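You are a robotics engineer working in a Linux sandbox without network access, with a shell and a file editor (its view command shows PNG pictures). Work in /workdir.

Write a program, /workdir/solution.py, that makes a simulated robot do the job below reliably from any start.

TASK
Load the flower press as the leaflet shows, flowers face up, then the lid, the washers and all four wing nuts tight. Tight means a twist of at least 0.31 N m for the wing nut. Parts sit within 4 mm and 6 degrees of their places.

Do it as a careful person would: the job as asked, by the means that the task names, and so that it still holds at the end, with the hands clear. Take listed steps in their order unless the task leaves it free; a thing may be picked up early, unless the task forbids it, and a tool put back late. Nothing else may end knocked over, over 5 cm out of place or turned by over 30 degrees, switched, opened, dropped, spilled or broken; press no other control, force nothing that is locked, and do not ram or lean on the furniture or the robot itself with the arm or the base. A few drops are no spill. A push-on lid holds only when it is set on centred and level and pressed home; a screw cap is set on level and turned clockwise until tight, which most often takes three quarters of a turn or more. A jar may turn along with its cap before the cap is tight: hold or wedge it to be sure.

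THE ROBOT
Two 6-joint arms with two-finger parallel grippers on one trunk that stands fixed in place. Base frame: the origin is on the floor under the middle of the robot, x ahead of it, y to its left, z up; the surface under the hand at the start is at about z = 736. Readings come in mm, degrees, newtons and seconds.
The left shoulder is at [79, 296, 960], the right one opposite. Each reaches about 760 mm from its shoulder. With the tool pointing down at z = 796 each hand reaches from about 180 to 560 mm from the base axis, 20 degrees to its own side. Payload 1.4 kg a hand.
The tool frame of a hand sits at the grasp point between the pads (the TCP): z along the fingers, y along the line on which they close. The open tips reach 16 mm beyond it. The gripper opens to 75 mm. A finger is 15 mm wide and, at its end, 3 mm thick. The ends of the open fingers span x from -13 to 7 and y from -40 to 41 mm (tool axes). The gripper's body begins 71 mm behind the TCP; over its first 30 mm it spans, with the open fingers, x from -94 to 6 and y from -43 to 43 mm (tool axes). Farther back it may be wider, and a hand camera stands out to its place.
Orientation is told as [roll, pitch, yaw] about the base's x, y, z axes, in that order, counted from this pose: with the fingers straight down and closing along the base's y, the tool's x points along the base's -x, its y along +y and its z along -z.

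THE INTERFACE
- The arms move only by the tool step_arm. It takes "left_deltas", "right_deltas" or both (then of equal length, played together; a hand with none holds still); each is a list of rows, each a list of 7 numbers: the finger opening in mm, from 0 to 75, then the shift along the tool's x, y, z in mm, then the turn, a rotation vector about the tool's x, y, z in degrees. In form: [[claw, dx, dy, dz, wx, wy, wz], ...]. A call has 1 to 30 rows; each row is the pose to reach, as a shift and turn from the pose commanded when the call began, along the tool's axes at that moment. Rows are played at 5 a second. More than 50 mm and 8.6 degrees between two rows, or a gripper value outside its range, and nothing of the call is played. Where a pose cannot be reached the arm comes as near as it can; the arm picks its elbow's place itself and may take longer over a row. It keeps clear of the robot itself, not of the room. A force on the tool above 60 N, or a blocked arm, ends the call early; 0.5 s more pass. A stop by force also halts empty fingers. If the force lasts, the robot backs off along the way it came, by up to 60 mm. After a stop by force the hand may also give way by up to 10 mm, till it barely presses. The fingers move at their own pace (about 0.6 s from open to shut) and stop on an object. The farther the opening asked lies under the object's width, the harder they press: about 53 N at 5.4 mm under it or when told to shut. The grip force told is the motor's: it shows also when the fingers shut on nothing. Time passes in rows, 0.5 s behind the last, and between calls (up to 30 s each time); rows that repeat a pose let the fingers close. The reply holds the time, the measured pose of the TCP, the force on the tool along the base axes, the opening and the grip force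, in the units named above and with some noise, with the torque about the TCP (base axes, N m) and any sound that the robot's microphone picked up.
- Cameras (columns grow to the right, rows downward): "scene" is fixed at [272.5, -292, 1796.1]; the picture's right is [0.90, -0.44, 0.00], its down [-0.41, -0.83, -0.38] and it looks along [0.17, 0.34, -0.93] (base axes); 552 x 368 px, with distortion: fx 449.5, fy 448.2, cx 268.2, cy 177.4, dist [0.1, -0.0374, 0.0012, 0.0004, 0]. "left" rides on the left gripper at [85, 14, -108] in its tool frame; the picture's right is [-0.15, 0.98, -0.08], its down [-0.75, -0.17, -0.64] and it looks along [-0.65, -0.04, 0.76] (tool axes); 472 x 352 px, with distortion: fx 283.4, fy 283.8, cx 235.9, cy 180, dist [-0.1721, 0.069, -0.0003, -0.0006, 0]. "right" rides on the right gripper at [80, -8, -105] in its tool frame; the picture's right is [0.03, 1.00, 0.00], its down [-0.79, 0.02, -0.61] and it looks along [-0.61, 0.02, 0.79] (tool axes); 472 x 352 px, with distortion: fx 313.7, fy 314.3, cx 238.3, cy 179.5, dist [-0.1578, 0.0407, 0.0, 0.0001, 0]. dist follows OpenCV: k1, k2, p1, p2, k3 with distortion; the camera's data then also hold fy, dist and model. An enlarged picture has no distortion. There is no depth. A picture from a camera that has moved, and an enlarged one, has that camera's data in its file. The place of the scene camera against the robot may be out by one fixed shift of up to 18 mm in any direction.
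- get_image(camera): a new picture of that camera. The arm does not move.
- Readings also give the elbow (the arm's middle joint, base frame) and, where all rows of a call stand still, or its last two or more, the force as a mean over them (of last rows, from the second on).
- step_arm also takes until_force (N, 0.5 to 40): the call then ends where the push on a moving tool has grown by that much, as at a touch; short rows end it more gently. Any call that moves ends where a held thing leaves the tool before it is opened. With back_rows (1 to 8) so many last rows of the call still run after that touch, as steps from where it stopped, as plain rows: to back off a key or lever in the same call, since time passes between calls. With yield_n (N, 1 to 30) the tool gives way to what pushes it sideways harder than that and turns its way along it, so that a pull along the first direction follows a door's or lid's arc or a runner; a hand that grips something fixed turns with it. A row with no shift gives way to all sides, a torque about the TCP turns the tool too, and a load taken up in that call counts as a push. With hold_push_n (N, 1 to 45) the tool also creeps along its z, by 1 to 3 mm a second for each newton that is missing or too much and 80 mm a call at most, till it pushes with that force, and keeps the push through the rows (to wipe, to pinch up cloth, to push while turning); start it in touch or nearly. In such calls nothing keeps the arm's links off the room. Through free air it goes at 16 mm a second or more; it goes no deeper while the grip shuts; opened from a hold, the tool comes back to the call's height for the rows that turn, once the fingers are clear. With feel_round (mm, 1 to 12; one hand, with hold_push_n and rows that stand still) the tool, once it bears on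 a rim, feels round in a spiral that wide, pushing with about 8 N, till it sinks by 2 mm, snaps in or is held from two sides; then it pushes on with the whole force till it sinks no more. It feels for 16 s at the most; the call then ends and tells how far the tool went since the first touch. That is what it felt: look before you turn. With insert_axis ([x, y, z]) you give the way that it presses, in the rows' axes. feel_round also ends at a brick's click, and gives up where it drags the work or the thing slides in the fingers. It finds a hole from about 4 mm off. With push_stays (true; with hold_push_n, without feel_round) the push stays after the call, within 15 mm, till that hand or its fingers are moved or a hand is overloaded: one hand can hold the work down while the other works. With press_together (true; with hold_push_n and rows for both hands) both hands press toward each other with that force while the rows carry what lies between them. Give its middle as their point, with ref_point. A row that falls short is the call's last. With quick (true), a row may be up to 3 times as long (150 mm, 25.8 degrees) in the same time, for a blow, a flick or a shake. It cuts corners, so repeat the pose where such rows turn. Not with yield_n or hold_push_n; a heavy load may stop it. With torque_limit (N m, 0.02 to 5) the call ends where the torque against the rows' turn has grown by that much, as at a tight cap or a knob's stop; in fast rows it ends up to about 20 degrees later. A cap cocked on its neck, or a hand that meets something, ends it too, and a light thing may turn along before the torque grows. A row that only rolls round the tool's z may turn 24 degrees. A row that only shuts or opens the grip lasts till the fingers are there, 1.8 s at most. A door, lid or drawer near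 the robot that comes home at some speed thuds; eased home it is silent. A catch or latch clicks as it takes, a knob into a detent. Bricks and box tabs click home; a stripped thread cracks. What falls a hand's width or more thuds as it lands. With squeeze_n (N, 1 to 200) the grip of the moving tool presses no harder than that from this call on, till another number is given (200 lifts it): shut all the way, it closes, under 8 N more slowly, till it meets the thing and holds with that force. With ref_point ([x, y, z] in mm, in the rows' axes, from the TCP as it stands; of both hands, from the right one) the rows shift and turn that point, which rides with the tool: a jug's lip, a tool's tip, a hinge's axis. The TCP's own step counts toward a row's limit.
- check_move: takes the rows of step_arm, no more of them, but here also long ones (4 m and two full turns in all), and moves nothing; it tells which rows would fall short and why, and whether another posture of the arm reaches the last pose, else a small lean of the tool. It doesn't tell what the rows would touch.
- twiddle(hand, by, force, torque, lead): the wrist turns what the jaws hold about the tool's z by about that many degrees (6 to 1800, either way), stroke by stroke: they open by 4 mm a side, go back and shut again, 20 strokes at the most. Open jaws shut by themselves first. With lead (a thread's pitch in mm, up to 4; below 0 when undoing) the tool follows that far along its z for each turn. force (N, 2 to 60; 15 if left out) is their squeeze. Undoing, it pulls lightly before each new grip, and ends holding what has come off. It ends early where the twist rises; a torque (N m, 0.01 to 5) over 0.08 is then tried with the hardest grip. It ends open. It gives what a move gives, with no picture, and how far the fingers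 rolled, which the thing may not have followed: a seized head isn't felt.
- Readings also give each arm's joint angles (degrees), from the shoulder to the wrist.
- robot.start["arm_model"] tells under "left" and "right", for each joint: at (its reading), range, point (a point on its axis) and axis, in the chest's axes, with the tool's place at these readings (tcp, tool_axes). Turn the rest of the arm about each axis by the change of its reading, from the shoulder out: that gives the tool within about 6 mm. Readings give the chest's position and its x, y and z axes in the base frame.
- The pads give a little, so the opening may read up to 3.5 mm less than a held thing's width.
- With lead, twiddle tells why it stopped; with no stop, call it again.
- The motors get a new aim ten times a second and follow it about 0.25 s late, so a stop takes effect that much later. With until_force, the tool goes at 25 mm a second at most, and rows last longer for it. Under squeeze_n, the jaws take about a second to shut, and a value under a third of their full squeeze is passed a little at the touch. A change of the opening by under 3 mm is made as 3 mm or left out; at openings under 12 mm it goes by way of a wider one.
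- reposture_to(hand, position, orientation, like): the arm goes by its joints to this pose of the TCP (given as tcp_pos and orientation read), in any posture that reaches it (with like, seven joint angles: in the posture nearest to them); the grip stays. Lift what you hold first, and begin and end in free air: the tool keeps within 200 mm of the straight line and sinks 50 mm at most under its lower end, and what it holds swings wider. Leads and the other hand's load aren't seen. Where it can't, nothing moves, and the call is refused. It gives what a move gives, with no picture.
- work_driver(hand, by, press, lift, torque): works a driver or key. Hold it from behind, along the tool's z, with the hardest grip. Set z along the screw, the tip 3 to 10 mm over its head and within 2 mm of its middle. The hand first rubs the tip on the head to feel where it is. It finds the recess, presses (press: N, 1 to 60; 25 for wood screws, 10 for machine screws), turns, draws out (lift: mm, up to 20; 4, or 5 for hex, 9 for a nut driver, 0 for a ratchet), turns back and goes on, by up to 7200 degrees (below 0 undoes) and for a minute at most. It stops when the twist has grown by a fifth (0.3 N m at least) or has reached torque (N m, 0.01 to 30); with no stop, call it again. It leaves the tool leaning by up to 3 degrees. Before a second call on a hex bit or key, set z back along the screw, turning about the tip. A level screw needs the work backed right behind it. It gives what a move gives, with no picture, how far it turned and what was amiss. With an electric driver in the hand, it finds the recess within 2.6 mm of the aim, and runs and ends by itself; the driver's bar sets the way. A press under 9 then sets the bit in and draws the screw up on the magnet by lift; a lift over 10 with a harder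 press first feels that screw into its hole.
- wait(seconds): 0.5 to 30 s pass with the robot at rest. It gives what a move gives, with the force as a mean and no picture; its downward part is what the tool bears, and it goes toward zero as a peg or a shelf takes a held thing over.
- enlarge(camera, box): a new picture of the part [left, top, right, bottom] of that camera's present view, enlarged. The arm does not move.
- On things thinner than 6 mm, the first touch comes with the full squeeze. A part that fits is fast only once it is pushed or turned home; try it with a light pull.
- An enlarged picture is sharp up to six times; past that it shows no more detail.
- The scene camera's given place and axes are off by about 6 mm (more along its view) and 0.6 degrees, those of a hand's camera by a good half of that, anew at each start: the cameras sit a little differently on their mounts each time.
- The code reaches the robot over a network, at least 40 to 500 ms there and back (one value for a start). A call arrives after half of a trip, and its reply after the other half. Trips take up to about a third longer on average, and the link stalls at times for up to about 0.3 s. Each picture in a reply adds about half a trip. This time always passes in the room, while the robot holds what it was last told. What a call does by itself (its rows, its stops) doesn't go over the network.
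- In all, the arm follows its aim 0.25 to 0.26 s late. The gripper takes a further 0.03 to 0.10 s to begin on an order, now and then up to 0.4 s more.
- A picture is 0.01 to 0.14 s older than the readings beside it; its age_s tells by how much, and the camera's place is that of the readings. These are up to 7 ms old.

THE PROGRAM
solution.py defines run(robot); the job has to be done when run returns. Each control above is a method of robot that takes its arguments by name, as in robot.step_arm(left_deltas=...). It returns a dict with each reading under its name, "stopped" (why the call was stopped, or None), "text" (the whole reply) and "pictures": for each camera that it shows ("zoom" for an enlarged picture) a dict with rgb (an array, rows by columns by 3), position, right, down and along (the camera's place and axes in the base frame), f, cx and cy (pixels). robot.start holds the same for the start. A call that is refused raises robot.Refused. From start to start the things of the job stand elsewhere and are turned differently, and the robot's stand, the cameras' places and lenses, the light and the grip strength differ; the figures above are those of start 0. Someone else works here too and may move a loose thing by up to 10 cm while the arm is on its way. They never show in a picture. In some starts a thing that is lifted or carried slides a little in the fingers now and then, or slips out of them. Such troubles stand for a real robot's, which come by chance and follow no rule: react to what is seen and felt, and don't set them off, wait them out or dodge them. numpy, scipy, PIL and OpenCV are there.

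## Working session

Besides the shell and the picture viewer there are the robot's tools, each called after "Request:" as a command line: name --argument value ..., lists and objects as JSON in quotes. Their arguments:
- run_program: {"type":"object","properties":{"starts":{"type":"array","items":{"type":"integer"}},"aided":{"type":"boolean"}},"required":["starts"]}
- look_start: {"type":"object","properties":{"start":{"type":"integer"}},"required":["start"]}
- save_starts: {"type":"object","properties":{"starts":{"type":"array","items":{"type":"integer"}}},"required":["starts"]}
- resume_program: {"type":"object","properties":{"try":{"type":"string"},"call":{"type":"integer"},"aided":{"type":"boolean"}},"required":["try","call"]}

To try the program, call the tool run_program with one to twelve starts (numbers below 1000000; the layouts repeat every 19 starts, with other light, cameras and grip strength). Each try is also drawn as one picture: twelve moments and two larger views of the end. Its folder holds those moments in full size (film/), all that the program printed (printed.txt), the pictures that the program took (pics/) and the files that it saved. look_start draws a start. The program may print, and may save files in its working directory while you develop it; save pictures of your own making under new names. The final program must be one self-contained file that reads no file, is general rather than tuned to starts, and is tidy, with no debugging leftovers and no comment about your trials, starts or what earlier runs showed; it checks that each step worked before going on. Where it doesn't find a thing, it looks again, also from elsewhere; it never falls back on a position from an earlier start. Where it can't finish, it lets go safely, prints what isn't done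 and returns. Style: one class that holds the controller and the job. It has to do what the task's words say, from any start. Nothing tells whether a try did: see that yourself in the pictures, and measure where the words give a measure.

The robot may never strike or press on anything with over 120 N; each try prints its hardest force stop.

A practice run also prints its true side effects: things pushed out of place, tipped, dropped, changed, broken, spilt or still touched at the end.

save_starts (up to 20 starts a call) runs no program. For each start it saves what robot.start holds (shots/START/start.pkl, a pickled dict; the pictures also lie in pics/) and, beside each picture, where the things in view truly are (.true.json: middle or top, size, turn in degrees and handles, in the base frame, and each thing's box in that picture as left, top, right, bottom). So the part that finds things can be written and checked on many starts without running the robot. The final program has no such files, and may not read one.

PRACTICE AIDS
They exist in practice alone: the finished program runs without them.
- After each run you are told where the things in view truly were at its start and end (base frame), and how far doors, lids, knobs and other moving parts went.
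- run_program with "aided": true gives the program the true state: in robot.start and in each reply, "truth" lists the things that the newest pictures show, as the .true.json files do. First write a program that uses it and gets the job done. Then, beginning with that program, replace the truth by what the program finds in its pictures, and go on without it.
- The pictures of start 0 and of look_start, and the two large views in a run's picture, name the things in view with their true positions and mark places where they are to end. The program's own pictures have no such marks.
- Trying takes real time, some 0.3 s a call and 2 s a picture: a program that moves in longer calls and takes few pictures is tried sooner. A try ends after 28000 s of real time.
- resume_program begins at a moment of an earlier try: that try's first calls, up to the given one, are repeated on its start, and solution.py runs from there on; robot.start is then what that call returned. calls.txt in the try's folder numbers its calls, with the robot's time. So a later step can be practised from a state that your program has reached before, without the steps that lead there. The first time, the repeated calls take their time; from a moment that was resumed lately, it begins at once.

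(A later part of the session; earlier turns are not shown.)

```bash
cd /workdir && cat src/30_camera.py src/35_shapes.py src/50_fit.py
```

```text
    # ------------------------------------------------------------------ pictures

    @staticmethod
    def camera_pose(picture):
        axes = np.array([picture["right"], picture["down"], picture["along"]]).T
        return pose(rot(rotvec(axes)), picture["position"])

    def look(self, arm=None, points=None):
        """An undistorted picture from a hand or the scene camera, enlarged to frame the points."""
        name = arm.name if arm else "scene"
        lens = self.lenses[name]
        tool = self.hand(arm) if arm else None
        frame = tool @ arm.mount if arm else self.scene_pose
        size = np.array(lens["rgb"].shape[1::-1])
        low, high = np.zeros(2), size
        if points is not None:
            seen = apply(inverse(frame), points)
            flat = np.clip(seen[:, :2] / np.maximum(seen[:, 2:], 10), -1.1, 1.1)
            square = (flat ** 2).sum(1, keepdims=True)
            pixels = flat * (1 + lens["dist"][0] * square + lens["dist"][1] * square ** 2) * lens["f"]
            pixels = np.clip(pixels + [lens["cx"], lens["cy"]], 0, size)
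            span = size * np.clip((np.ptp(pixels, axis=0) / size).max(), 1 / 6, 1)
            low = np.clip((pixels.min(0) + pixels.max(0) - span) / 2, 0, size - span)
            high = low + span
        box = [int(round(edge)) for edge in (*low, *high)]
        picture = self.call("enlarge", camera=name, box=box)["pictures"]["zoom"]
        return Record(rgb=np.asarray(picture["rgb"]), f=picture["f"], frame=frame, tool=tool, name=name,
                      centre=np.array([picture["cx"], picture["cy"]]),
                      angles=self.link_angles(arm) if arm else None, opening=self.opening(arm) if arm else None)

    @staticmethod
    def around(place, radius):
        """Points that span a ball."""
        return np.asarray(place, float) + radius * np.vstack([np.eye(3), -np.eye(3)])

    @staticmethod
    def project(view, points):
        seen = (np.asarray(points, float) - view.frame[:3, 3]) @ view.frame[:3, :3]
        return seen[..., :2] / np.maximum(seen[..., 2:], 1.0) * view.f + view.centre

    @staticmethod
    def rays(view, pixels):
        flat = (np.asarray(pixels, float) - view.centre) / view.f
        return flat @ view.frame[:3, :2].T + view.frame[:3, 2]

    def lift(self, view, pixels, height):
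        """The points at a height that these pixels show."""
        rays = self.rays(view, pixels)
        return view.frame[:3, 3] + rays * (height - view.frame[2, 3]) / rays[..., 2:]

    @staticmethod
    def rectify(view, plane, shape, pitch, image=None):
        """The picture as it lies on a plane: rows along the plane's x, columns along its y."""
        seen = inverse(view.frame) @ plane
        lens = np.array([[view.f, 0, view.centre[0]], [0, view.f, view.centre[1]], [0, 0, 1]])
        warp = lens @ np.c_[seen[:3, 1] * pitch, seen[:3, 0] * pitch, seen[:3, 3]]
        flat = cv2.warpPerspective(view.rgb if image is None else image, warp, tuple(shape[::-1]),
                                   flags=cv2.INTER_LINEAR | cv2.WARP_INVERSE_MAP)
        rows, columns = np.ogrid[:shape[0], :shape[1]]
        flat[warp[2, 0] * columns + warp[2, 1] * rows + warp[2, 2] <= 0] = 0
        return flat

    def tone(self, view):
        """Redness and blueness against the bare table, and the logarithm of the brightness."""
        if not hasattr(view, "tone"):
            red, green, blue = np.log(view.rgb.astype(np.float32) + 10).transpose(2, 0, 1)
            view.tone = np.dstack([red - green, blue - green, (red + green + blue) / 3])
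        return view.tone - self.table_tone.get(view.name, 0)

    def peer(self, arm, place, distance, yaw=None, slant=0):
        """Puts a hand's camera so far from a place, as steeply above it as the arm allows."""
        spot = apply(arm.mount, distance * unit(np.array([0, -0.25, 1])))
        hinge = unit(np.cross(place - arm.shoulder, UP))
        choices = []
        for tilt, turn in product(range(slant, 75, 6), range(-180, 180, 15)):
            tool = pose(rot(hinge * tilt), place) @ self.aimed([0, 0, 0], turn, -24, point=spot)
            q, room = self.solve(arm, tool)
            points = apply(tool, self.hand_points(75))
            if room > 4 and points[:, 2].min() > self.table + 100 and np.abs(points[:, 1]).max() < 600:
                wrong_way = 0 if yaw is None else abs(wrap(turn - yaw, 180))
                choices.append((tilt + wrong_way + 0.04 * np.abs(q - arm.q).sum() - 0.3 * min(room, 20), tool))
        return bool(choices) and self.travel(arm, min(choices, key=lambda choice: choice[0])[1], claw=75)
    # ------------------------------------------------------------------ shapes

    # The kit at a scale of one; each origin is in the middle of the underside.
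    STUDS = np.array([[1, 1], [-1, -1], [1, -1], [-1, 1]]) * [52.1, 29.05]
    BOARD, CARD, LID, WASHER, STUD_TOP, DOWEL_TOP = 19.25, 4.0, 8.75, 3.0, 74.0, 46.2
    THREAD = [(3, 50.5), (3, 72.3), (2, STUD_TOP)]
    WING = [(5.5, 2), (12, 4), (16, 10), (15.6, 17), (10.5, 18), (5.5, 8.3)]
    NUT_RESTS = [(0, 0), (96, 0), (96, -20), (96, 20), (118, 0)]
    TRAY_FLOOR, TRAY_TOP, WASHER_RAIL = 3.5, 13.5, -11.0

    def make_thing(self, kind, frame, face=None):
        if kind == "base":
            parts = [solid([(0, 0, 0), *block(159.1, 95.4, 2, self.BOARD).points]),
                     block(159.1, 95.4, self.BOARD, self.BOARD + 0.02)]
            parts += [post(x, y, *profile) for x, y in self.STUDS
                      for profile in ([(2.66, self.BOARD), (2.66, 50.5)], self.THREAD)]
            parts += [post(x, 0, (3.75, self.BOARD), (3.75, 45.2), (3, self.DOWEL_TOP)) for x in (-65.3, 65.3)]
        elif kind == "stud":
            parts = [post(0, 0, *self.THREAD), post(0, 0, (2, self.STUD_TOP), (2, self.STUD_TOP + 0.02))]
        elif kind == "card":
            parts = [block(120, 50, 0, self.CARD), block(120, 50, self.CARD, self.CARD + 0.02)]
        elif kind == "lid":
            parts = [block(160, 96, 0, self.LID), block(160, 96, self.LID, self.LID + 0.02),
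                     post(0, 0, (11, self.LID), (11, 26.5)), post(0, 0, (11, 26.5), (12.9, 28.5), (12.9, 32.6), (12.4, 33.4))]
            parts += [post(x, y, (3.55, self.LID + 0.02), (3.55, self.LID + 0.04)) for x, y in self.STUDS]
        elif kind == "washer":
            parts = [post(0, 0, (8.5, 0), (9.1, 0.5), (9.1, 2.2), (8.5, self.WASHER))]
            parts += [post(0, 0, (r, self.WASHER), (r, self.WASHER + 0.02)) for r in (4, 8.5)]
        else:
            parts = [post(0, 0, (7.4, 0), (6.1, 9)), post(0, 0, (3.85, 9), (3.85, 9.02))]
            parts += [solid((side * r, y, z) for r, z in self.WING for y in (-1.5, 1.5)) for side in (-1, 1)]
        return Record(kind=kind, face=face, parts=parts, frame=frame, scale=self.scale, rests=[(0, 0)], tried=[],
                      tight=False)

    def make_tray(self, frame, length, width):
        parts = [block(length, width, 0, self.TRAY_FLOOR)]
        for side in (-1, 1):
            parts.append(block(5, width, 0, self.TRAY_TOP, x=side * (length / 2 - 2.5)))
            parts.append(block(length, 5, 0, self.TRAY_TOP, y=side * (width / 2 - 2.5)))
        if frame[1, 3] < 50:
            parts += [block(0.38 * length, 8, 0, self.TRAY_TOP, x=0.3 * length, y=y) for y in (-29, 29)]
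            parts.append(block(8, 0.82 * width, 0, self.TRAY_TOP, x=self.WASHER_RAIL))
        return Record(kind="tray", face=None, parts=parts, frame=frame, scale=1.0, tried=[])

    def hand_at(self, tool, claw):
        return Record(parts=self.hand_parts(round(claw)), frame=tool, scale=1.0)

    @staticmethod
    @cache
    def hand_parts(claw):
        """The fingers and the gripper's body, in the tool's axes."""
        levels = [(13.8, -5, 3), (-10, -29, 5.5), (-66, -86, 27)]
        fingers = [solid((x, side * (claw / 2 + y), z) for z, back, thick in pair for x in (back, 7.3) for y in (0, thick))
                   for side in (-1, 1) for pair in zip(levels, levels[1:])]
        return fingers + [block(100, 100, -101, -64, x=-44)]

    @staticmethod
    @cache
    def hand_edges(claw):
        z = np.r_[16, 16, 16, 16, 16:-45:-3]
        back = np.r_[3, -1, -5, -9, np.interp(z[4:], [-45, -30, 16], [-70, -50, -12])]
        thick = np.interp(z, [-66, -10, 14], [27, 5.5, 3])
        side = [np.c_[x + 0 * z, claw / 2 + out * thick, z] for x in (7.3, back) for out in (0, 1)]
        body = [(x, y, z) for x, z in ((-100, -68), (6, -66), (72, -88), (105, -110)) for y in (0, 14, 28, 43)]
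        side = np.vstack(side + body + [(6, claw / 2 + 27, -66), (-86, claw / 2 + 27, -66)])
        return np.vstack([side, side * [1, -1, 1]])

    def hand_points(self, claw, held=None):
        """Points on the outside of the hand and of what it holds, in the tool's axes."""
        points = self.hand_edges(round(claw))
        return np.vstack([points, apply(held.grip, self.corners(held))]) if held else points

    @staticmethod
    def corners(thing):
        return np.vstack([part.points for part in thing.parts]) * thing.scale

    @staticmethod
    def hides(thing, eye, points, margin):
        """Which points the thing, grown by a margin, hides from the eye."""
        local = apply(inverse(thing.frame), np.vstack([eye, points])) / thing.scale
        hidden = np.zeros(len(points), bool)
        for part in thing.parts:
            outside = local @ part.planes[:, :3].T + part.planes[:, 3] - margin
            fall = outside[0] - outside[1:] + 1e-9
            enters = np.where(fall > 0, outside[0] / fall, 0).max(1)
            leaves = np.where(fall < 0, outside[0] / fall, 1).min(1)
            hidden |= np.maximum(enters, 0) < np.minimum(leaves, 1)
        return hidden

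    def in_sight(self, view, points):
        """Which points lie in the picture and clear of the hand."""
        pixels = self.project(view, points)
        seen = ((pixels > 3) & (pixels < np.array(view.rgb.shape[1::-1]) - 4)).all(1)
        if view.tool is not None:
            seen &= ~self.hides(self.hand_at(view.tool, view.opening), view.frame[:3, 3], points, 1.0)
        return seen

    @staticmethod
    def outside(thing, places):
        """How far places lie outside a thing's footprint; below zero within."""
        half = np.abs(np.vstack([part.points for part in thing.parts])[:, :2]).max(0) * thing.scale
        local = (np.asarray(places, float)[..., :2] - thing.frame[:2, 3]) @ spin(bearing(thing.frame[:, 0]))[:2, :2]
        beyond = np.abs(local) - half
        return norm(np.maximum(beyond, 0)) + np.minimum(beyond.max(-1), 0)

    def middle(self, thing):
        corners = self.corners(thing)
        return apply(thing.frame, (corners.min(0) + corners.max(0)) / 2)

    @staticmethod
    def distance(thing, points):
        """About how near the nearest of the points comes to a thing; below zero within."""
        local = apply(inverse(thing.frame), points) / thing.scale
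        return min((local @ part.planes[:, :3].T + part.planes[:, 3]).max(1).min() for part in thing.parts)

    def others(self, thing):
        """All known things but this one; what is fitted to the press goes where the press goes."""
        for part in self.fitted:
            if part is not thing:
                part.frame = self.press.frame @ part.seat
        fitted = [part for part in self.fitted if part.kind != "lid"]
        return [other for other in self.things + fitted if other is not thing]
    # ------------------------------------------------------------------ fitting shapes to pictures

    @staticmethod
    def sample(image, pixels):
        """The image's values at these pixels."""
        pixels = np.asarray(pixels, float)
        return np.stack([ndimage.map_coordinates(layer, [pixels[..., 1], pixels[..., 0]], order=1, mode="nearest")
                         for layer in np.atleast_3d(image).transpose(2, 0, 1)], -1)

    def outline(self, thing, view, alone=False):
        """Points on the visible outlines of a thing's parts, and their outward normals in the picture."""
        points, normals = [], []
        for part in thing.parts:
            corners = apply(thing.frame, part.points * thing.scale)
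            pixels = self.project(view, corners)
            ring = cv2.convexHull(pixels.astype(np.float32), returnPoints=False).ravel()
            ring = np.r_[ring, ring[0]]
            sides = np.diff(pixels[ring], axis=0)
            along = np.r_[0, np.cumsum(norm(sides))]
            count = int(np.clip(along[-1] / 5, 14, 500))
            marks = (np.arange(count) + 0.5) * along[-1] / count
            points.append(np.stack([np.interp(marks, along, axis) for axis in corners[ring].T], 1))
            normals.append(unit(sides[np.searchsorted(along, marks) - 1]) @ [[0, -1], [1, 0]])
        points, normals = np.vstack(points), np.vstack(normals)
        seen = self.in_sight(view, points) & ~self.hides(thing, view.frame[:3, 3], points, -0.05)
        for other in [] if alone else self.others(thing):
            if other.kind != "tray" and norm((other.frame - thing.frame)[:3, 3]) < 220:
                seen &= ~self.hides(other, view.frame[:3, 3], points, -0.7)
        return points[seen], normals[seen]

    def edges_near(self, thing, view, reach):
        """For each outline point: how it moves with the thing, and the offsets and strengths of nearby edges."""
        points, normals = self.outline(thing, view)
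        pixels = self.project(view, points)
        zoom = view.f / ((points - view.frame[:3, 3]) @ view.frame[:3, 2])
        step = max(0.6, reach * np.median(zoom) / 16) if len(zoom) else 1.0
        steps = np.arange(-19, 20) * step
        image = blur(view.rgb.astype(np.float32) + 10, max(0.8, 0.7 * step))
        lines = pixels[:, None] + normals[:, None] * steps[:, None]
        sideways = normals[:, None, ::-1] * [1, -1]
        colours = sum(self.sample(image, lines + sideways * aside) for aside in (-2, 0, 2)) / 3
        rise = (colours[:, 4:] - colours[:, :-4]) / ndimage.maximum_filter1d(colours, 11, axis=1)[:, 2:-2]
        change = norm(rise @ [[1.2, 0, 0.13], [-1.2, -1.2, 0.13], [0, 1.2, 0.13]])
        before, here, after = change[:, :-2], change[:, 1:-1], change[:, 2:]
        rest = np.clip((after - before) / (2 * np.abs(2 * here - before - after) + 1e-9), -0.5, 0.5)
        strength = here * ((here > before) & (here >= after))
        flat = (pixels - view.centre) / view.f
        across = np.c_[normals, -(normals * flat).sum(1)] @ view.frame[:3, :3].T
        lever = points - thing.frame[:3, 3]
        slope = np.c_[across, np.radians(np.cross(lever, across)), (lever * across).sum(1), normals]
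        return slope, (steps[3:-3] + rest * step) / zoom[:, None], strength, 1 / zoom

    def fit(self, thing, views, spread, reach=5.0, axes=np.eye(3), slack=0.5):
        """Moves a thing until its outline lies on edges of the pictures; returns the share that does.

        The spread tells how far it may be off: shift and turn in the given axes and, if given, scale.
        The slack tells how far the pictures may disagree with each other.
        """
        spread = np.r_[spread, [0] * (7 - len(spread)), [slack * (len(views) > 1)] * 2 * len(views)] + 1e-5
        prior = np.diag(spread ** -2)
        prior[:6, :6] = np.kron(np.eye(2), axes[:3, :3]) @ prior[:6, :6] @ np.kron(np.eye(2), axes[:3, :3].T)
        frame, scale, change, support = thing.frame, thing.scale, np.zeros(len(spread)), 0.0
        for reach in (reach, reach / 2.5, min(reach / 5, 1.0)):
            slopes, offsets, strength, pixel = zip(*(self.edges_near(thing, view, reach) for view in views))
            own = sparse.block_diag([part[:, 7:] for part in slopes]).toarray()
            slope = np.c_[np.vstack(slopes)[:, :7], own]
            offsets, strength, pixel = np.vstack(offsets), np.vstack(strength), np.concatenate(pixel)[:, None]
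            if len(slope) < 12:
                return 0.0
            offsets = offsets + (slope[:, :7] @ change[:7])[:, None]
            clear = strength ** 2 / (strength ** 2 + 0.025 ** 2)
            merit = clear * (strength / (strength.max(1, keepdims=True) + 1e-9)) ** 0.7
            for width in reach * np.geomspace(0.5, 0.15, 10):
                width = np.maximum(width, np.maximum(0.8 * pixel, 0.2))
                miss = offsets - (slope @ change)[:, None]
                near = np.exp(-0.5 * (miss / width) ** 2)
                share = merit * near
                share /= share.sum(1, keepdims=True) + 0.15
                trust = min(1.0, 60 / len(slope)) / np.minimum(width[:, 0], 1.0) ** 2
                normal = slope.T * (share.sum(1) * trust) @ slope + prior
                change += np.linalg.solve(normal, slope.T @ ((share * miss).sum(1) * trust) - prior @ change)
            thing.frame, thing.scale = nudged(frame, change), scale * (1 + change[6])
            support = (clear * near ** 0.25).max(1).mean()
            self.last = (slope, miss, share, near, clear)  # DEV
        return support

    def best_fit(self, thing, starts, *how, enough=0.72):
        """Fits a thing from one pose after another until it fits well enough; the first is favoured."""
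        found = []
        for thing.frame in starts:
            support = self.fit(thing, *how)
            found.append((support - 0.05 * bool(found), support, thing.frame))
            if found[-1][0] > enough:
                break
        _, support, thing.frame = max(found, key=lambda entry: entry[0])
        self.tries = len(found)  # DEV
        return support

    @staticmethod
    def nearby(thing):
        """A thing's pose, and poses a little to each side of it."""
        return [shifted(thing.frame, (x, y, 0)) for x, y in ((0, 0), (2.5, 0), (-2.5, 0), (0, 2.5), (0, -2.5))]

    def overhead(self, views, middle, half, pitch, screen=None):
        """One picture of the level plane through a place, from the views without the hand and a screening thing."""
        corner = np.asarray(middle, float) - np.r_[np.broadcast_to(half, 2), 0]
        shape = (2 * np.broadcast_to(half, 2) / pitch).astype(int)
        tone, weight = np.zeros((*shape, 3), np.float32), np.zeros(shape, np.float32)
        for view in views:
            free = np.ones(view.rgb.shape[:2], np.uint8)
            for thing in filter(None, (self.hand_at(view.tool, view.opening), screen)):
                for part in thing.parts:
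                    pixels = self.project(view, apply(thing.frame, part.points * thing.scale))
                    cv2.fillConvexPoly(free, cv2.convexHull(pixels.astype(np.int32)), 0)
            free = cv2.erode(free, disc(view.f / 100), borderValue=1) * np.pad(free[1:-1, 1:-1], 1)
            inside = np.minimum(cv2.distanceTransform(free, cv2.DIST_L2, 3), 60) / 60
            smooth = blur(self.tone(view), max(0.3, 0.4 * pitch * view.f / norm(view.frame[:3, 3] - middle)))
            share = self.rectify(view, pose(None, corner), shape, pitch, inside) ** 3
            tone += self.rectify(view, pose(None, corner), shape, pitch, smooth) * share[..., None]
            weight += share
        eye = views[0].frame[:3, 3] if len(views) == 1 else middle + 5000 * UP
        return Record(rgb=tone, tone=tone / (weight[..., None] + 1e-20), known=weight > 1e-5, name=None, tool=None,
                      frame=pose(np.array([[0, 1, 0], [1, 0, 0], [0, 0, -1]]), eye),
                      f=(eye[2] - corner[2]) / pitch, centre=(eye - corner)[1::-1] / pitch)

    def press_bulk(self):
        """The room that the press takes up, once it is known."""
        if not self.press:
            return None
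        height = self.press.parts[1].points[:, 2].max()
        return Record(parts=[block(163, 99, 0, height)], frame=self.press.frame, scale=self.scale)

    def scan(self, thing, views, stances, half, count=4):
        """Likely poses of a thing within a distance of its last, best first.

        Its outline is slid over the edges in the views, in each of the given poses.
        """
        extent = norm(self.corners(thing)).max()
        pitch = np.clip(max(extent / 40, np.max(half) / 500), 0.5, 2.0)
        level = apply(stances[0], thing.parts[1].points.mean(0))[2]
        low = thing is not self.press and max(frame[2, 3] for frame in stances) < self.table + 17
        top = self.overhead(views, np.r_[thing.frame[:2, 3], level], np.add(half, 1.5 * extent), pitch,
                            low and self.press_bulk())
        image = blur(top.tone * np.float32([1, 1, 0.3]), 0.8)
        rise = cv2.Sobel(image, cv2.CV_32F, 1, 0) + 1j * cv2.Sobel(image, cv2.CV_32F, 0, 1)
        power = (np.abs(rise) ** 2).sum(2)
        field = (rise ** 2).sum(2) / (cv2.dilate(power, disc(2)) + 0.1 ** 2)
        field *= ndimage.binary_erosion(top.known, iterations=3)
        size = int(1.5 * extent / pitch)
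        last, found = thing.frame, []
        for thing.frame in stances:
            points, normals = self.outline(thing, top, alone=True)
            anchor = self.project(top, np.r_[thing.frame[:2, 3], level])
            cells = np.clip((self.project(top, points) - anchor).round().astype(int) + size, 0, 2 * size)
            kernel = np.zeros((2 * size + 1,) * 2, np.complex64)
            np.add.at(kernel, tuple(cells.T[::-1]), (normals @ [1, 1j]) ** 2 / len(points))
            score = cv2.filter2D(field.real, -1, kernel.real) + cv2.filter2D(field.imag, -1, kernel.imag)
            for row, column in np.argwhere((score == cv2.dilate(score, np.ones((9, 9)))) & (score > 0.12)):
                place = self.lift(top, [column, row], level)
                if (np.abs(place[:2] - last[:2, 3]) < half).all():
                    found.append((score[row, column], pose(thing.frame, np.r_[place[:2], thing.frame[2, 3]])))
        best = []
        for score, thing.frame in sorted(found, key=lambda pair: -pair[0]):
            if len(best) < count and not self.clashes(thing):
                if all(self.apart(thing, thing.frame, other) > 0.2 * extent for _, other in best):
                    best.append((score, thing.frame))
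        thing.frame = last
        return best

    def apart(self, thing, first, second):
        """How far a thing's ends are from each other in two poses, a half turn not counted."""
        reach = np.abs(self.corners(thing)).max(0) * [thing.kind != "washer", 0, 1]
        ends = np.array([reach, [0, 0, 0], reach * [-1, 1, 1]])
        return min(norm(apply(first, ends) - apply(second, order)).max() for order in (ends, ends[::-1]))
```

```bash
cd /workdir && cat src/52_leaflet.py src/55_find.py
```

```text
    # ------------------------------------------------------------------ the leaflet

    CELL = np.array([86.0, 79.0])

    def read_leaflet(self):
        """The faces of the cards from the bottom of the stack up."""
        for (arm, y), distance in product(((self.left, 100), (self.right, 0)), (520, 560)):
            self.peer(arm, np.array([830, y, self.table + 135]), distance, 0, 54)
            likeness, sheet = self.find_leaflet(self.look(arm))
            self.peer(arm, np.array([830, y, self.table + 215]), distance, 0, 54)
            cells = [sheet @ pose(None, [*self.CELL * divmod(step - 1, 5), 0]) for step in (3, 5, 7)]
            corners = [(*self.CELL * corner, 0) for corner in product((0, 1), repeat=2)]
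            pink, yellow = np.array([self.read_cell(self.look(arm, apply(cell, corners)), cell) for cell in cells]).T
            lead = min(np.diff(np.sort(pink))[-1], np.diff(np.sort(yellow))[-1])
            print('leaflet', likeness, pink, yellow)  # DEV
            if likeness > 0.55 and lead > 0.07 and pink.argmax() != yellow.argmax():
                flowers = [{pink.argmax(): "daisy", yellow.argmax(): "pansy"}.get(k, "fern") for k in range(3)]
                return ["spacer"] + [face for flower in flowers for face in (flower, "spacer")]
        raise RuntimeError("the leaflet could not be read")

    def find_leaflet(self, view):
        """How well the leaflet's brown drawings are matched, and the pose of its first cell's corner."""
        pitch = 3.0
        pattern = np.zeros((self.CELL * [3, 5] / pitch).astype(int), np.float32)
        drawings = [(self.CELL * divmod(k, 5) + [56, 40], [19, 28], 0.4) for k in range(11)]
        for middle, half, depth in drawings + [([217, 158], [28, 40], 1), ([218, 315], [34, 56], 1)]:
            pattern[tuple(slice(int((m - h) / pitch), int((m + h) / pitch)) for m, h in zip(middle, half))] = depth
        warmth = self.tone(view) @ np.float32([1, -1, 0]) + 0.25
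        found = []
        for x, yaw in product(range(600, 860, 20), range(-20, 21, 5)):
            turn = spin(yaw) @ rot([0, 120, 0]) @ np.diag([1, -1, -1])
            plane = pose(turn, [x, 50, self.table]) @ pose(None, [-330, -420, 0])
            flat = self.rectify(view, plane, (120, 280), pitch, warmth)
            _, score, _, (column, row) = cv2.minMaxLoc(cv2.matchTemplate(flat, pattern, cv2.TM_CCOEFF_NORMED))
            found.append((score, plane @ pose(None, [row * pitch, column * pitch, 0])))
        return max(found, key=lambda pair: pair[0])

    def read_cell(self, view, cell):
        """How pink the pinkest and how yellow the yellowest patch in a cell's drawing is."""
        points = apply(cell, list(product(range(25, 60), range(5, 75), [0])))
        seen = self.in_sight(view, points)
        if seen.mean() < 0.7:
            return np.nan, np.nan
        tone = self.sample(blur(self.tone(view), 2), self.project(view, points[seen]))
        red, blue, _ = (tone - np.median(tone[tone[:, 2] >= np.percentile(tone[:, 2], 75)], axis=0)).T
        return np.percentile(red + blue, 94), np.percentile(-blue - 0.5 * red, 94)
    # ------------------------------------------------------------------ finding things

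    KIT = {"lid": 1, "base": 1, "card": 7, "nut": 4, "washer": 4}
    DOUBTFUL = 4
    WORKPLACE = np.array([460.0, 60.0]), np.array([320.0, 540.0])

    def survey(self, rows, arms):
        """Pictures of the table from above, in rows at these distances from the robot."""
        views = []
        for arm in arms:
            columns = range(530, 50, -90) if arm is self.left else range(0, -400, -95)
            for number, x in enumerate(rows):
                for y in columns[::(-1) ** number]:
                    self.peer(arm, np.array([x, y, self.table]), 340, 90)
                    views.append(self.look(arm))
        return views

    def loose(self, kind):
        return [thing for thing in self.things if thing.kind == kind]

    def lacks(self, kind):
        """Whether a part of a kind is unaccounted for; one that escaped many grasps may not be what it seems."""
        sure = [thing for thing in self.loose(kind) if len(thing.tried) < self.DOUBTFUL]
        return len(sure) + len(self.on_press(kind)) < self.KIT[kind]

    def find_trays(self, views):
        """The two blue trays, the left one first."""
        top = self.overhead(views, np.array([480, 60, self.table + self.TRAY_TOP]), (320, 580), 2.0)
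        blue = blur(top.tone[..., 1] - top.tone[..., 0], 0.7)
        level = 0.6 * np.percentile(blue[top.known], 93)
        found = []
        for contour in cv2.findContours((blue > level).astype(np.uint8), cv2.RETR_EXTERNAL, cv2.CHAIN_APPROX_NONE)[0]:
            box = cv2.minAreaRect(contour)
            if 105 < min(box[1]) and max(box[1]) < 175:
                corners = self.lift(top, cv2.boxPoints(box), self.table + self.TRAY_TOP)
                frame = pose(spin(wrap(bearing(corners[1] - corners[0]), 90)), np.r_[corners.mean(0)[:2], self.table])
                found.append(self.make_tray(frame, *np.ptp(apply(inverse(frame), corners), axis=0)[:2]))
        return sorted(found, key=lambda tray: -tray.frame[1, 3])

    def guesses(self, kind, views):
        """Things of a kind that the pictures may show anywhere on the table, the likeliest first."""
        middle, half = self.WORKPLACE
        if kind == "nut":
            top = self.overhead(views, np.r_[middle, self.table + 8], half, 1.5, self.press_bulk())
            yellow = -blur(top.tone[..., 1], 1)
            yellow -= np.maximum(cv2.morphologyEx(yellow, cv2.MORPH_OPEN, disc(9)), -0.25)
            mass = blur(np.maximum(yellow - 0.08, 0) * (top.tone[..., 0] > -0.15), 5)
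            peaks = np.argwhere((mass == cv2.dilate(mass, disc(9))) & (mass > 0.015))
            places = self.lift(top, peaks[np.argsort(-mass[tuple(peaks.T)]), ::-1], self.table + 8)
            return [self.make_thing(kind, pose(None, place - 8 * UP)) for place in places if place[0] < 655][:16]
        thing = self.make_thing(kind, pose(None, np.r_[middle, self.table + self.TRAY_TOP * (kind != "base")]))
        stances = [pose(spin(yaw), thing.frame[:3, 3]) for yaw in range(0, 180, 180 if kind == "washer" else 4)]
        found, unsized = [], kind in ("lid", "card") and not self.press
        for score, frame in self.scan(thing, views, stances, half, 6 + 3 * self.KIT[kind]):
            thing = self.make_thing(kind, frame)
            corners = apply(frame, self.corners(thing))
            best = sorted(views, key=lambda view: norm(view.frame[:3, 3] - frame[:3, 3])
                          - 200 * self.in_sight(view, corners).mean())
            found.append((score + self.fit(thing, best[:2], [3, 3, 1, 0, 0, 3, 0.02 * unsized]), thing))
        self.dbg = found  # DEV
        return [thing for merit, thing in sorted(found, key=lambda pair: -pair[0]) if merit > 0.7]

    def clashes(self, thing):
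        """Whether a thing would be where another is known to be."""
        place = self.middle(thing)
        for other in self.things if thing is self.press else self.others(thing):
            if other is thing or (thing is self.press and other.frame[2, 3] > self.table + 17):
                continue
            if other.kind == "tray" and thing.kind != "base":
                continue
            if other.kind in ("nut", "washer"):
                if thing.kind in ("nut", "washer") and norm((self.middle(other) - place)[:2]) < 11:
                    return True
            elif self.outside(other, place) < {"nut": -3, "washer": -3, "card": 12}.get(thing.kind, 25):
                if place[2] < self.top_of(other) + 0.5 or thing.kind in ("base", "lid"):
                    return True
        return False

    def stances(self, thing, heights):
        """Poses in which a thing may rest at its place, on ground of these heights."""
        step = {"washer": 180, "nut": 12}.get(thing.kind, 4)
        turns = [spin(yaw) @ rot([tilt, 0, 0]) @ spin(roll)
                 for tilt, roll in thing.rests for yaw in range(0, 360 if tilt else 180, step)]
        return [self.resting(thing, turn, np.r_[self.middle(thing)[:2], height]) for height in heights for turn in turns]

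    def resting(self, thing, turn, place):
        """The pose in which a thing, turned so, has its middle above a place and its lowest point level with it."""
        corners = self.corners(thing) @ turn.T
        return pose(turn, place - np.r_[(corners.min(0) + corners.max(0))[:2] / 2, corners[:, 2].min()])

    def underside(self, thing):
        """The height of the ground on which a thing rests."""
        lowest = apply(thing.frame, self.corners(thing))[:, 2].min()
        return min(self.grounds(thing), key=lambda height: abs(height - lowest))

    def grounds(self, thing):
        """The heights at which a thing may have come to rest at its place."""
        heights, bare = [], True
        for other in self.others(thing) if thing.kind not in ("base", "tray") else []:
            beyond = self.outside(other, self.middle(thing))
            if other.kind == "tray" and beyond < 5:
                levels = {"nut": [self.TRAY_FLOOR], "washer": [self.TRAY_TOP, self.TRAY_FLOOR]}
                heights += [self.table + level for level in levels.get(thing.kind, [self.TRAY_TOP])]
                bare &= beyond > -5
            elif other.kind in ("base", "lid", "card") and beyond < 0:
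                heights.append(self.top_of(other))
        return heights + [self.table] * bool(bare)

    @staticmethod
    def top_of(thing):
        return apply(thing.frame, thing.parts[1].points * thing.scale)[:, 2].mean()

    def read_face(self, card, view):
        """What a card shows, or None; turns its +x toward the flower's head or the fern's tip."""
        def detail(image):
            fine, coarse = (blur(image * seen, sigma) / (blur(seen, sigma) + 1e-6) for sigma in (2.5, 5))
            return np.float32(np.tanh(8 * (fine - coarse)) * seen)

        top = self.overhead([view], self.middle(card), 70, 1.0)
        x, y = np.mgrid[-56:57, -22:23]
        pixels = self.project(top, apply(card.frame, np.dstack([x, y, 0 * x + self.CARD]) * card.scale))
        seen, tone = self.sample(1.0 * top.known, pixels)[..., 0].round(), self.sample(top.tone, pixels)
        if hasattr(view, 'dev'): seen, tone = view.dev  # DEV
        if seen.mean() < 0.6:
            return None
        leaves = 1.0 * (np.hypot((x + 11.5 + 8.5 * np.sign(y)) / 1.4, np.abs(y) - 8) < 5)
        petals = np.abs(np.hypot(x - 33, y) - 9.5) < 5.5
        drawings = {"daisy": leaves - petals / 2, "pansy": leaves + petals, "fern": (x > -37) & (9 * np.abs(y) < 52 - x)}
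        darkness = np.pad(detail(-tone[..., 2]), 6)
        likeness, face, way = max(
            (cv2.matchTemplate(darkness, detail(drawing[::way, ::way]), cv2.TM_CCORR_NORMED).max(), face, way)
            for face, drawing in drawings.items() for way in (1, -1))
        colours = tone[seen > 0][:, :2]
        paper = np.median(colours, axis=0)
        self.dbg = likeness, paper[0] - paper[1], np.percentile(norm(colours - paper), 92), np.linalg.norm(darkness), way  # DEV
        if likeness > 0.58:
            card.frame = card.frame @ pose(spin(90 - 90 * way))
            return face
        return "spacer" if paper[0] > paper[1] and np.percentile(norm(colours - paper), 92) < 0.2 else None

    def looks_right(self, thing, view):
        """Whether a thing has its own colour where it is taken to be."""
        if thing.kind == "card":
            face = self.read_face(thing, view)
            thing.face = thing.face or face
            return face is not None and face == thing.face
        if thing.kind not in ("nut", "washer"):
            return True
        pixels = self.project(view, apply(thing.frame, self.corners(thing)))
        blue = np.percentile(self.sample(self.tone(view), 0.8 * pixels[:, None] + 0.2 * pixels[::5])[..., 1], 15)
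        self.dbg = blue  # DEV
        return (blue < -0.2) == (thing.kind == "nut")

    def spot(self, thing, views, half=18, heights=None):
        """Finds a thing near its last place in close pictures; tells whether it is there."""
        last, found = thing.frame, []
        small = thing.kind in ("nut", "washer")
        tilt = {"lid": 1.5, "nut": 3.0}.get(thing.kind, 0.0)
        stances = self.stances(thing, heights or [self.underside(thing)])
        for score, frame in self.scan(thing, views[:1], stances, half, 6):
            reversed_ = frame[2, 2] > 0.5 and frame[:, 0] @ last[:, 0] < 0
            thing.frame = frame @ pose(spin(180 * reversed_))
            agreeing = views[:1] + [self.aligned(view, thing) for view in views[1:]]
            support = self.fit(thing, agreeing, [2, 2, 0.3, tilt, tilt, 4], 3 if small else 5, slack=1.0)
            print('   spot', thing.kind, '%.2f %.2f' % (score, support), self.middle(thing), '%.0f %.0f' % (bearing(thing.frame[:, 0]), lean(thing.frame))) if not found else 0  # DEV
            sure = support > max(0.58, small * (0.95 - score)) and (score > 0.3 or thing.kind != "washer")
            if sure and not self.clashes(thing) and any(self.looks_right(thing, view) for view in agreeing):
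                discord = norm((agreeing[-1].frame - views[-1].frame)[:3, 3])
                found.append((support + score - discord / 100 - 0.2 * self.unlikely(thing), thing.frame))
                if found[-1][0] >= max(f[0] for f in found): self.spotted = score, support  # DEV
        thing.frame = max(found, key=lambda pair: pair[0])[1] if found else last
        return bool(found)

    def aligned(self, view, thing):
        """A view with its camera shifted a little, so that it shows a thing where that is taken to be."""
        for _, frame in self.scan(thing, [view], [thing.frame], 8, 1):
            return Record(**{**vars(view), "frame": shifted(view.frame, (thing.frame - frame)[:3, 3])})
        return view

    def unlikely(self, thing):
        """Whether a washer would be level with its rail but beside it, or right at the rail but lower."""
        if thing.kind != "washer":
            return False
        x, y, z = apply(inverse(self.parts_tray.frame), thing.frame[:3, 3])
        return (abs(x - self.WASHER_RAIL) < 8 and abs(y) < 105) != (abs(z - self.TRAY_TOP) < 4)

    def close_up(self, arm, thing, margin=22):
        return self.look(arm, self.around(self.middle(thing), np.abs(self.corners(thing)[:, 0]).max() + margin))

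    def inspect(self, arm, thing, half=18):
        """Looks at a thing from above and from aside; tells whether it is within a distance of its place."""
        views = []
        for yaw, slant in ((90, 0), (0, 24)):
            self.peer(arm, self.middle(thing), 265 + half, yaw, slant)
            views.append(self.close_up(arm, thing, half + 6))
        if thing.kind == "nut":
            thing.rests = self.NUT_RESTS
        there = any(self.spot(thing, order, half, self.grounds(thing)) for order in (views, views[::-1]))
        tilt = min((tilt for tilt, _ in thing.rests), key=lambda tilt: abs(tilt - lean(thing.frame)))
        thing.rests = [rest for rest in thing.rests if rest[0] == tilt]
        return there

    def find_again(self, thing, half, arm=None):
        """Tells whether a loose thing is within a distance of its last place, and forgets it otherwise."""
        there = self.inspect(arm or self.nearer_arm(self.middle(thing)), thing, half)
        if not there:
            self.forget(thing)
        return there

    def forget(self, thing):
        self.things = [other for other in self.things if other is not thing]

    def nearer_arm(self, place):
        return min(self.arms, key=lambda arm: norm(place[:2] - arm.shoulder[:2]))

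    def take_stock(self, kinds, rows, arms=None):
        """Looks over the table for the trays and for the missing things of these kinds."""
        views = self.survey(rows, arms or self.arms)
        for tray in self.find_trays(views):
            known = [other for other in self.loose("tray") if self.outside(other, tray.frame[:3, 3]) < 50]
            if known:
                self.relocate(known[0], tray.frame)
            else:
                self.things.append(tray)
        for kind in kinds:
            on_lid = [self.make_thing(kind, self.press.frame @ pose(None, [x, y, 60]))
                      for x, y in product((-52, 0, 52), (-20, 20)) if self.on_press("lid")]
            for thing in self.guesses(kind, views) + on_lid if self.lacks(kind) else []:
                if self.lacks(kind) and not self.clashes(thing):
                    if self.inspect(self.nearer_arm(self.middle(thing)), thing, 25):
                        self.things.append(thing)
            if kind == "card" and self.loose(kind) and not self.press:
                self.rescale(np.median([card.scale for card in self.loose(kind)]) - 0.01)

    def rescale(self, scale):
        self.scale = scale
        for thing in self.things:
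            if thing.kind != "tray":
                thing.scale = scale
```

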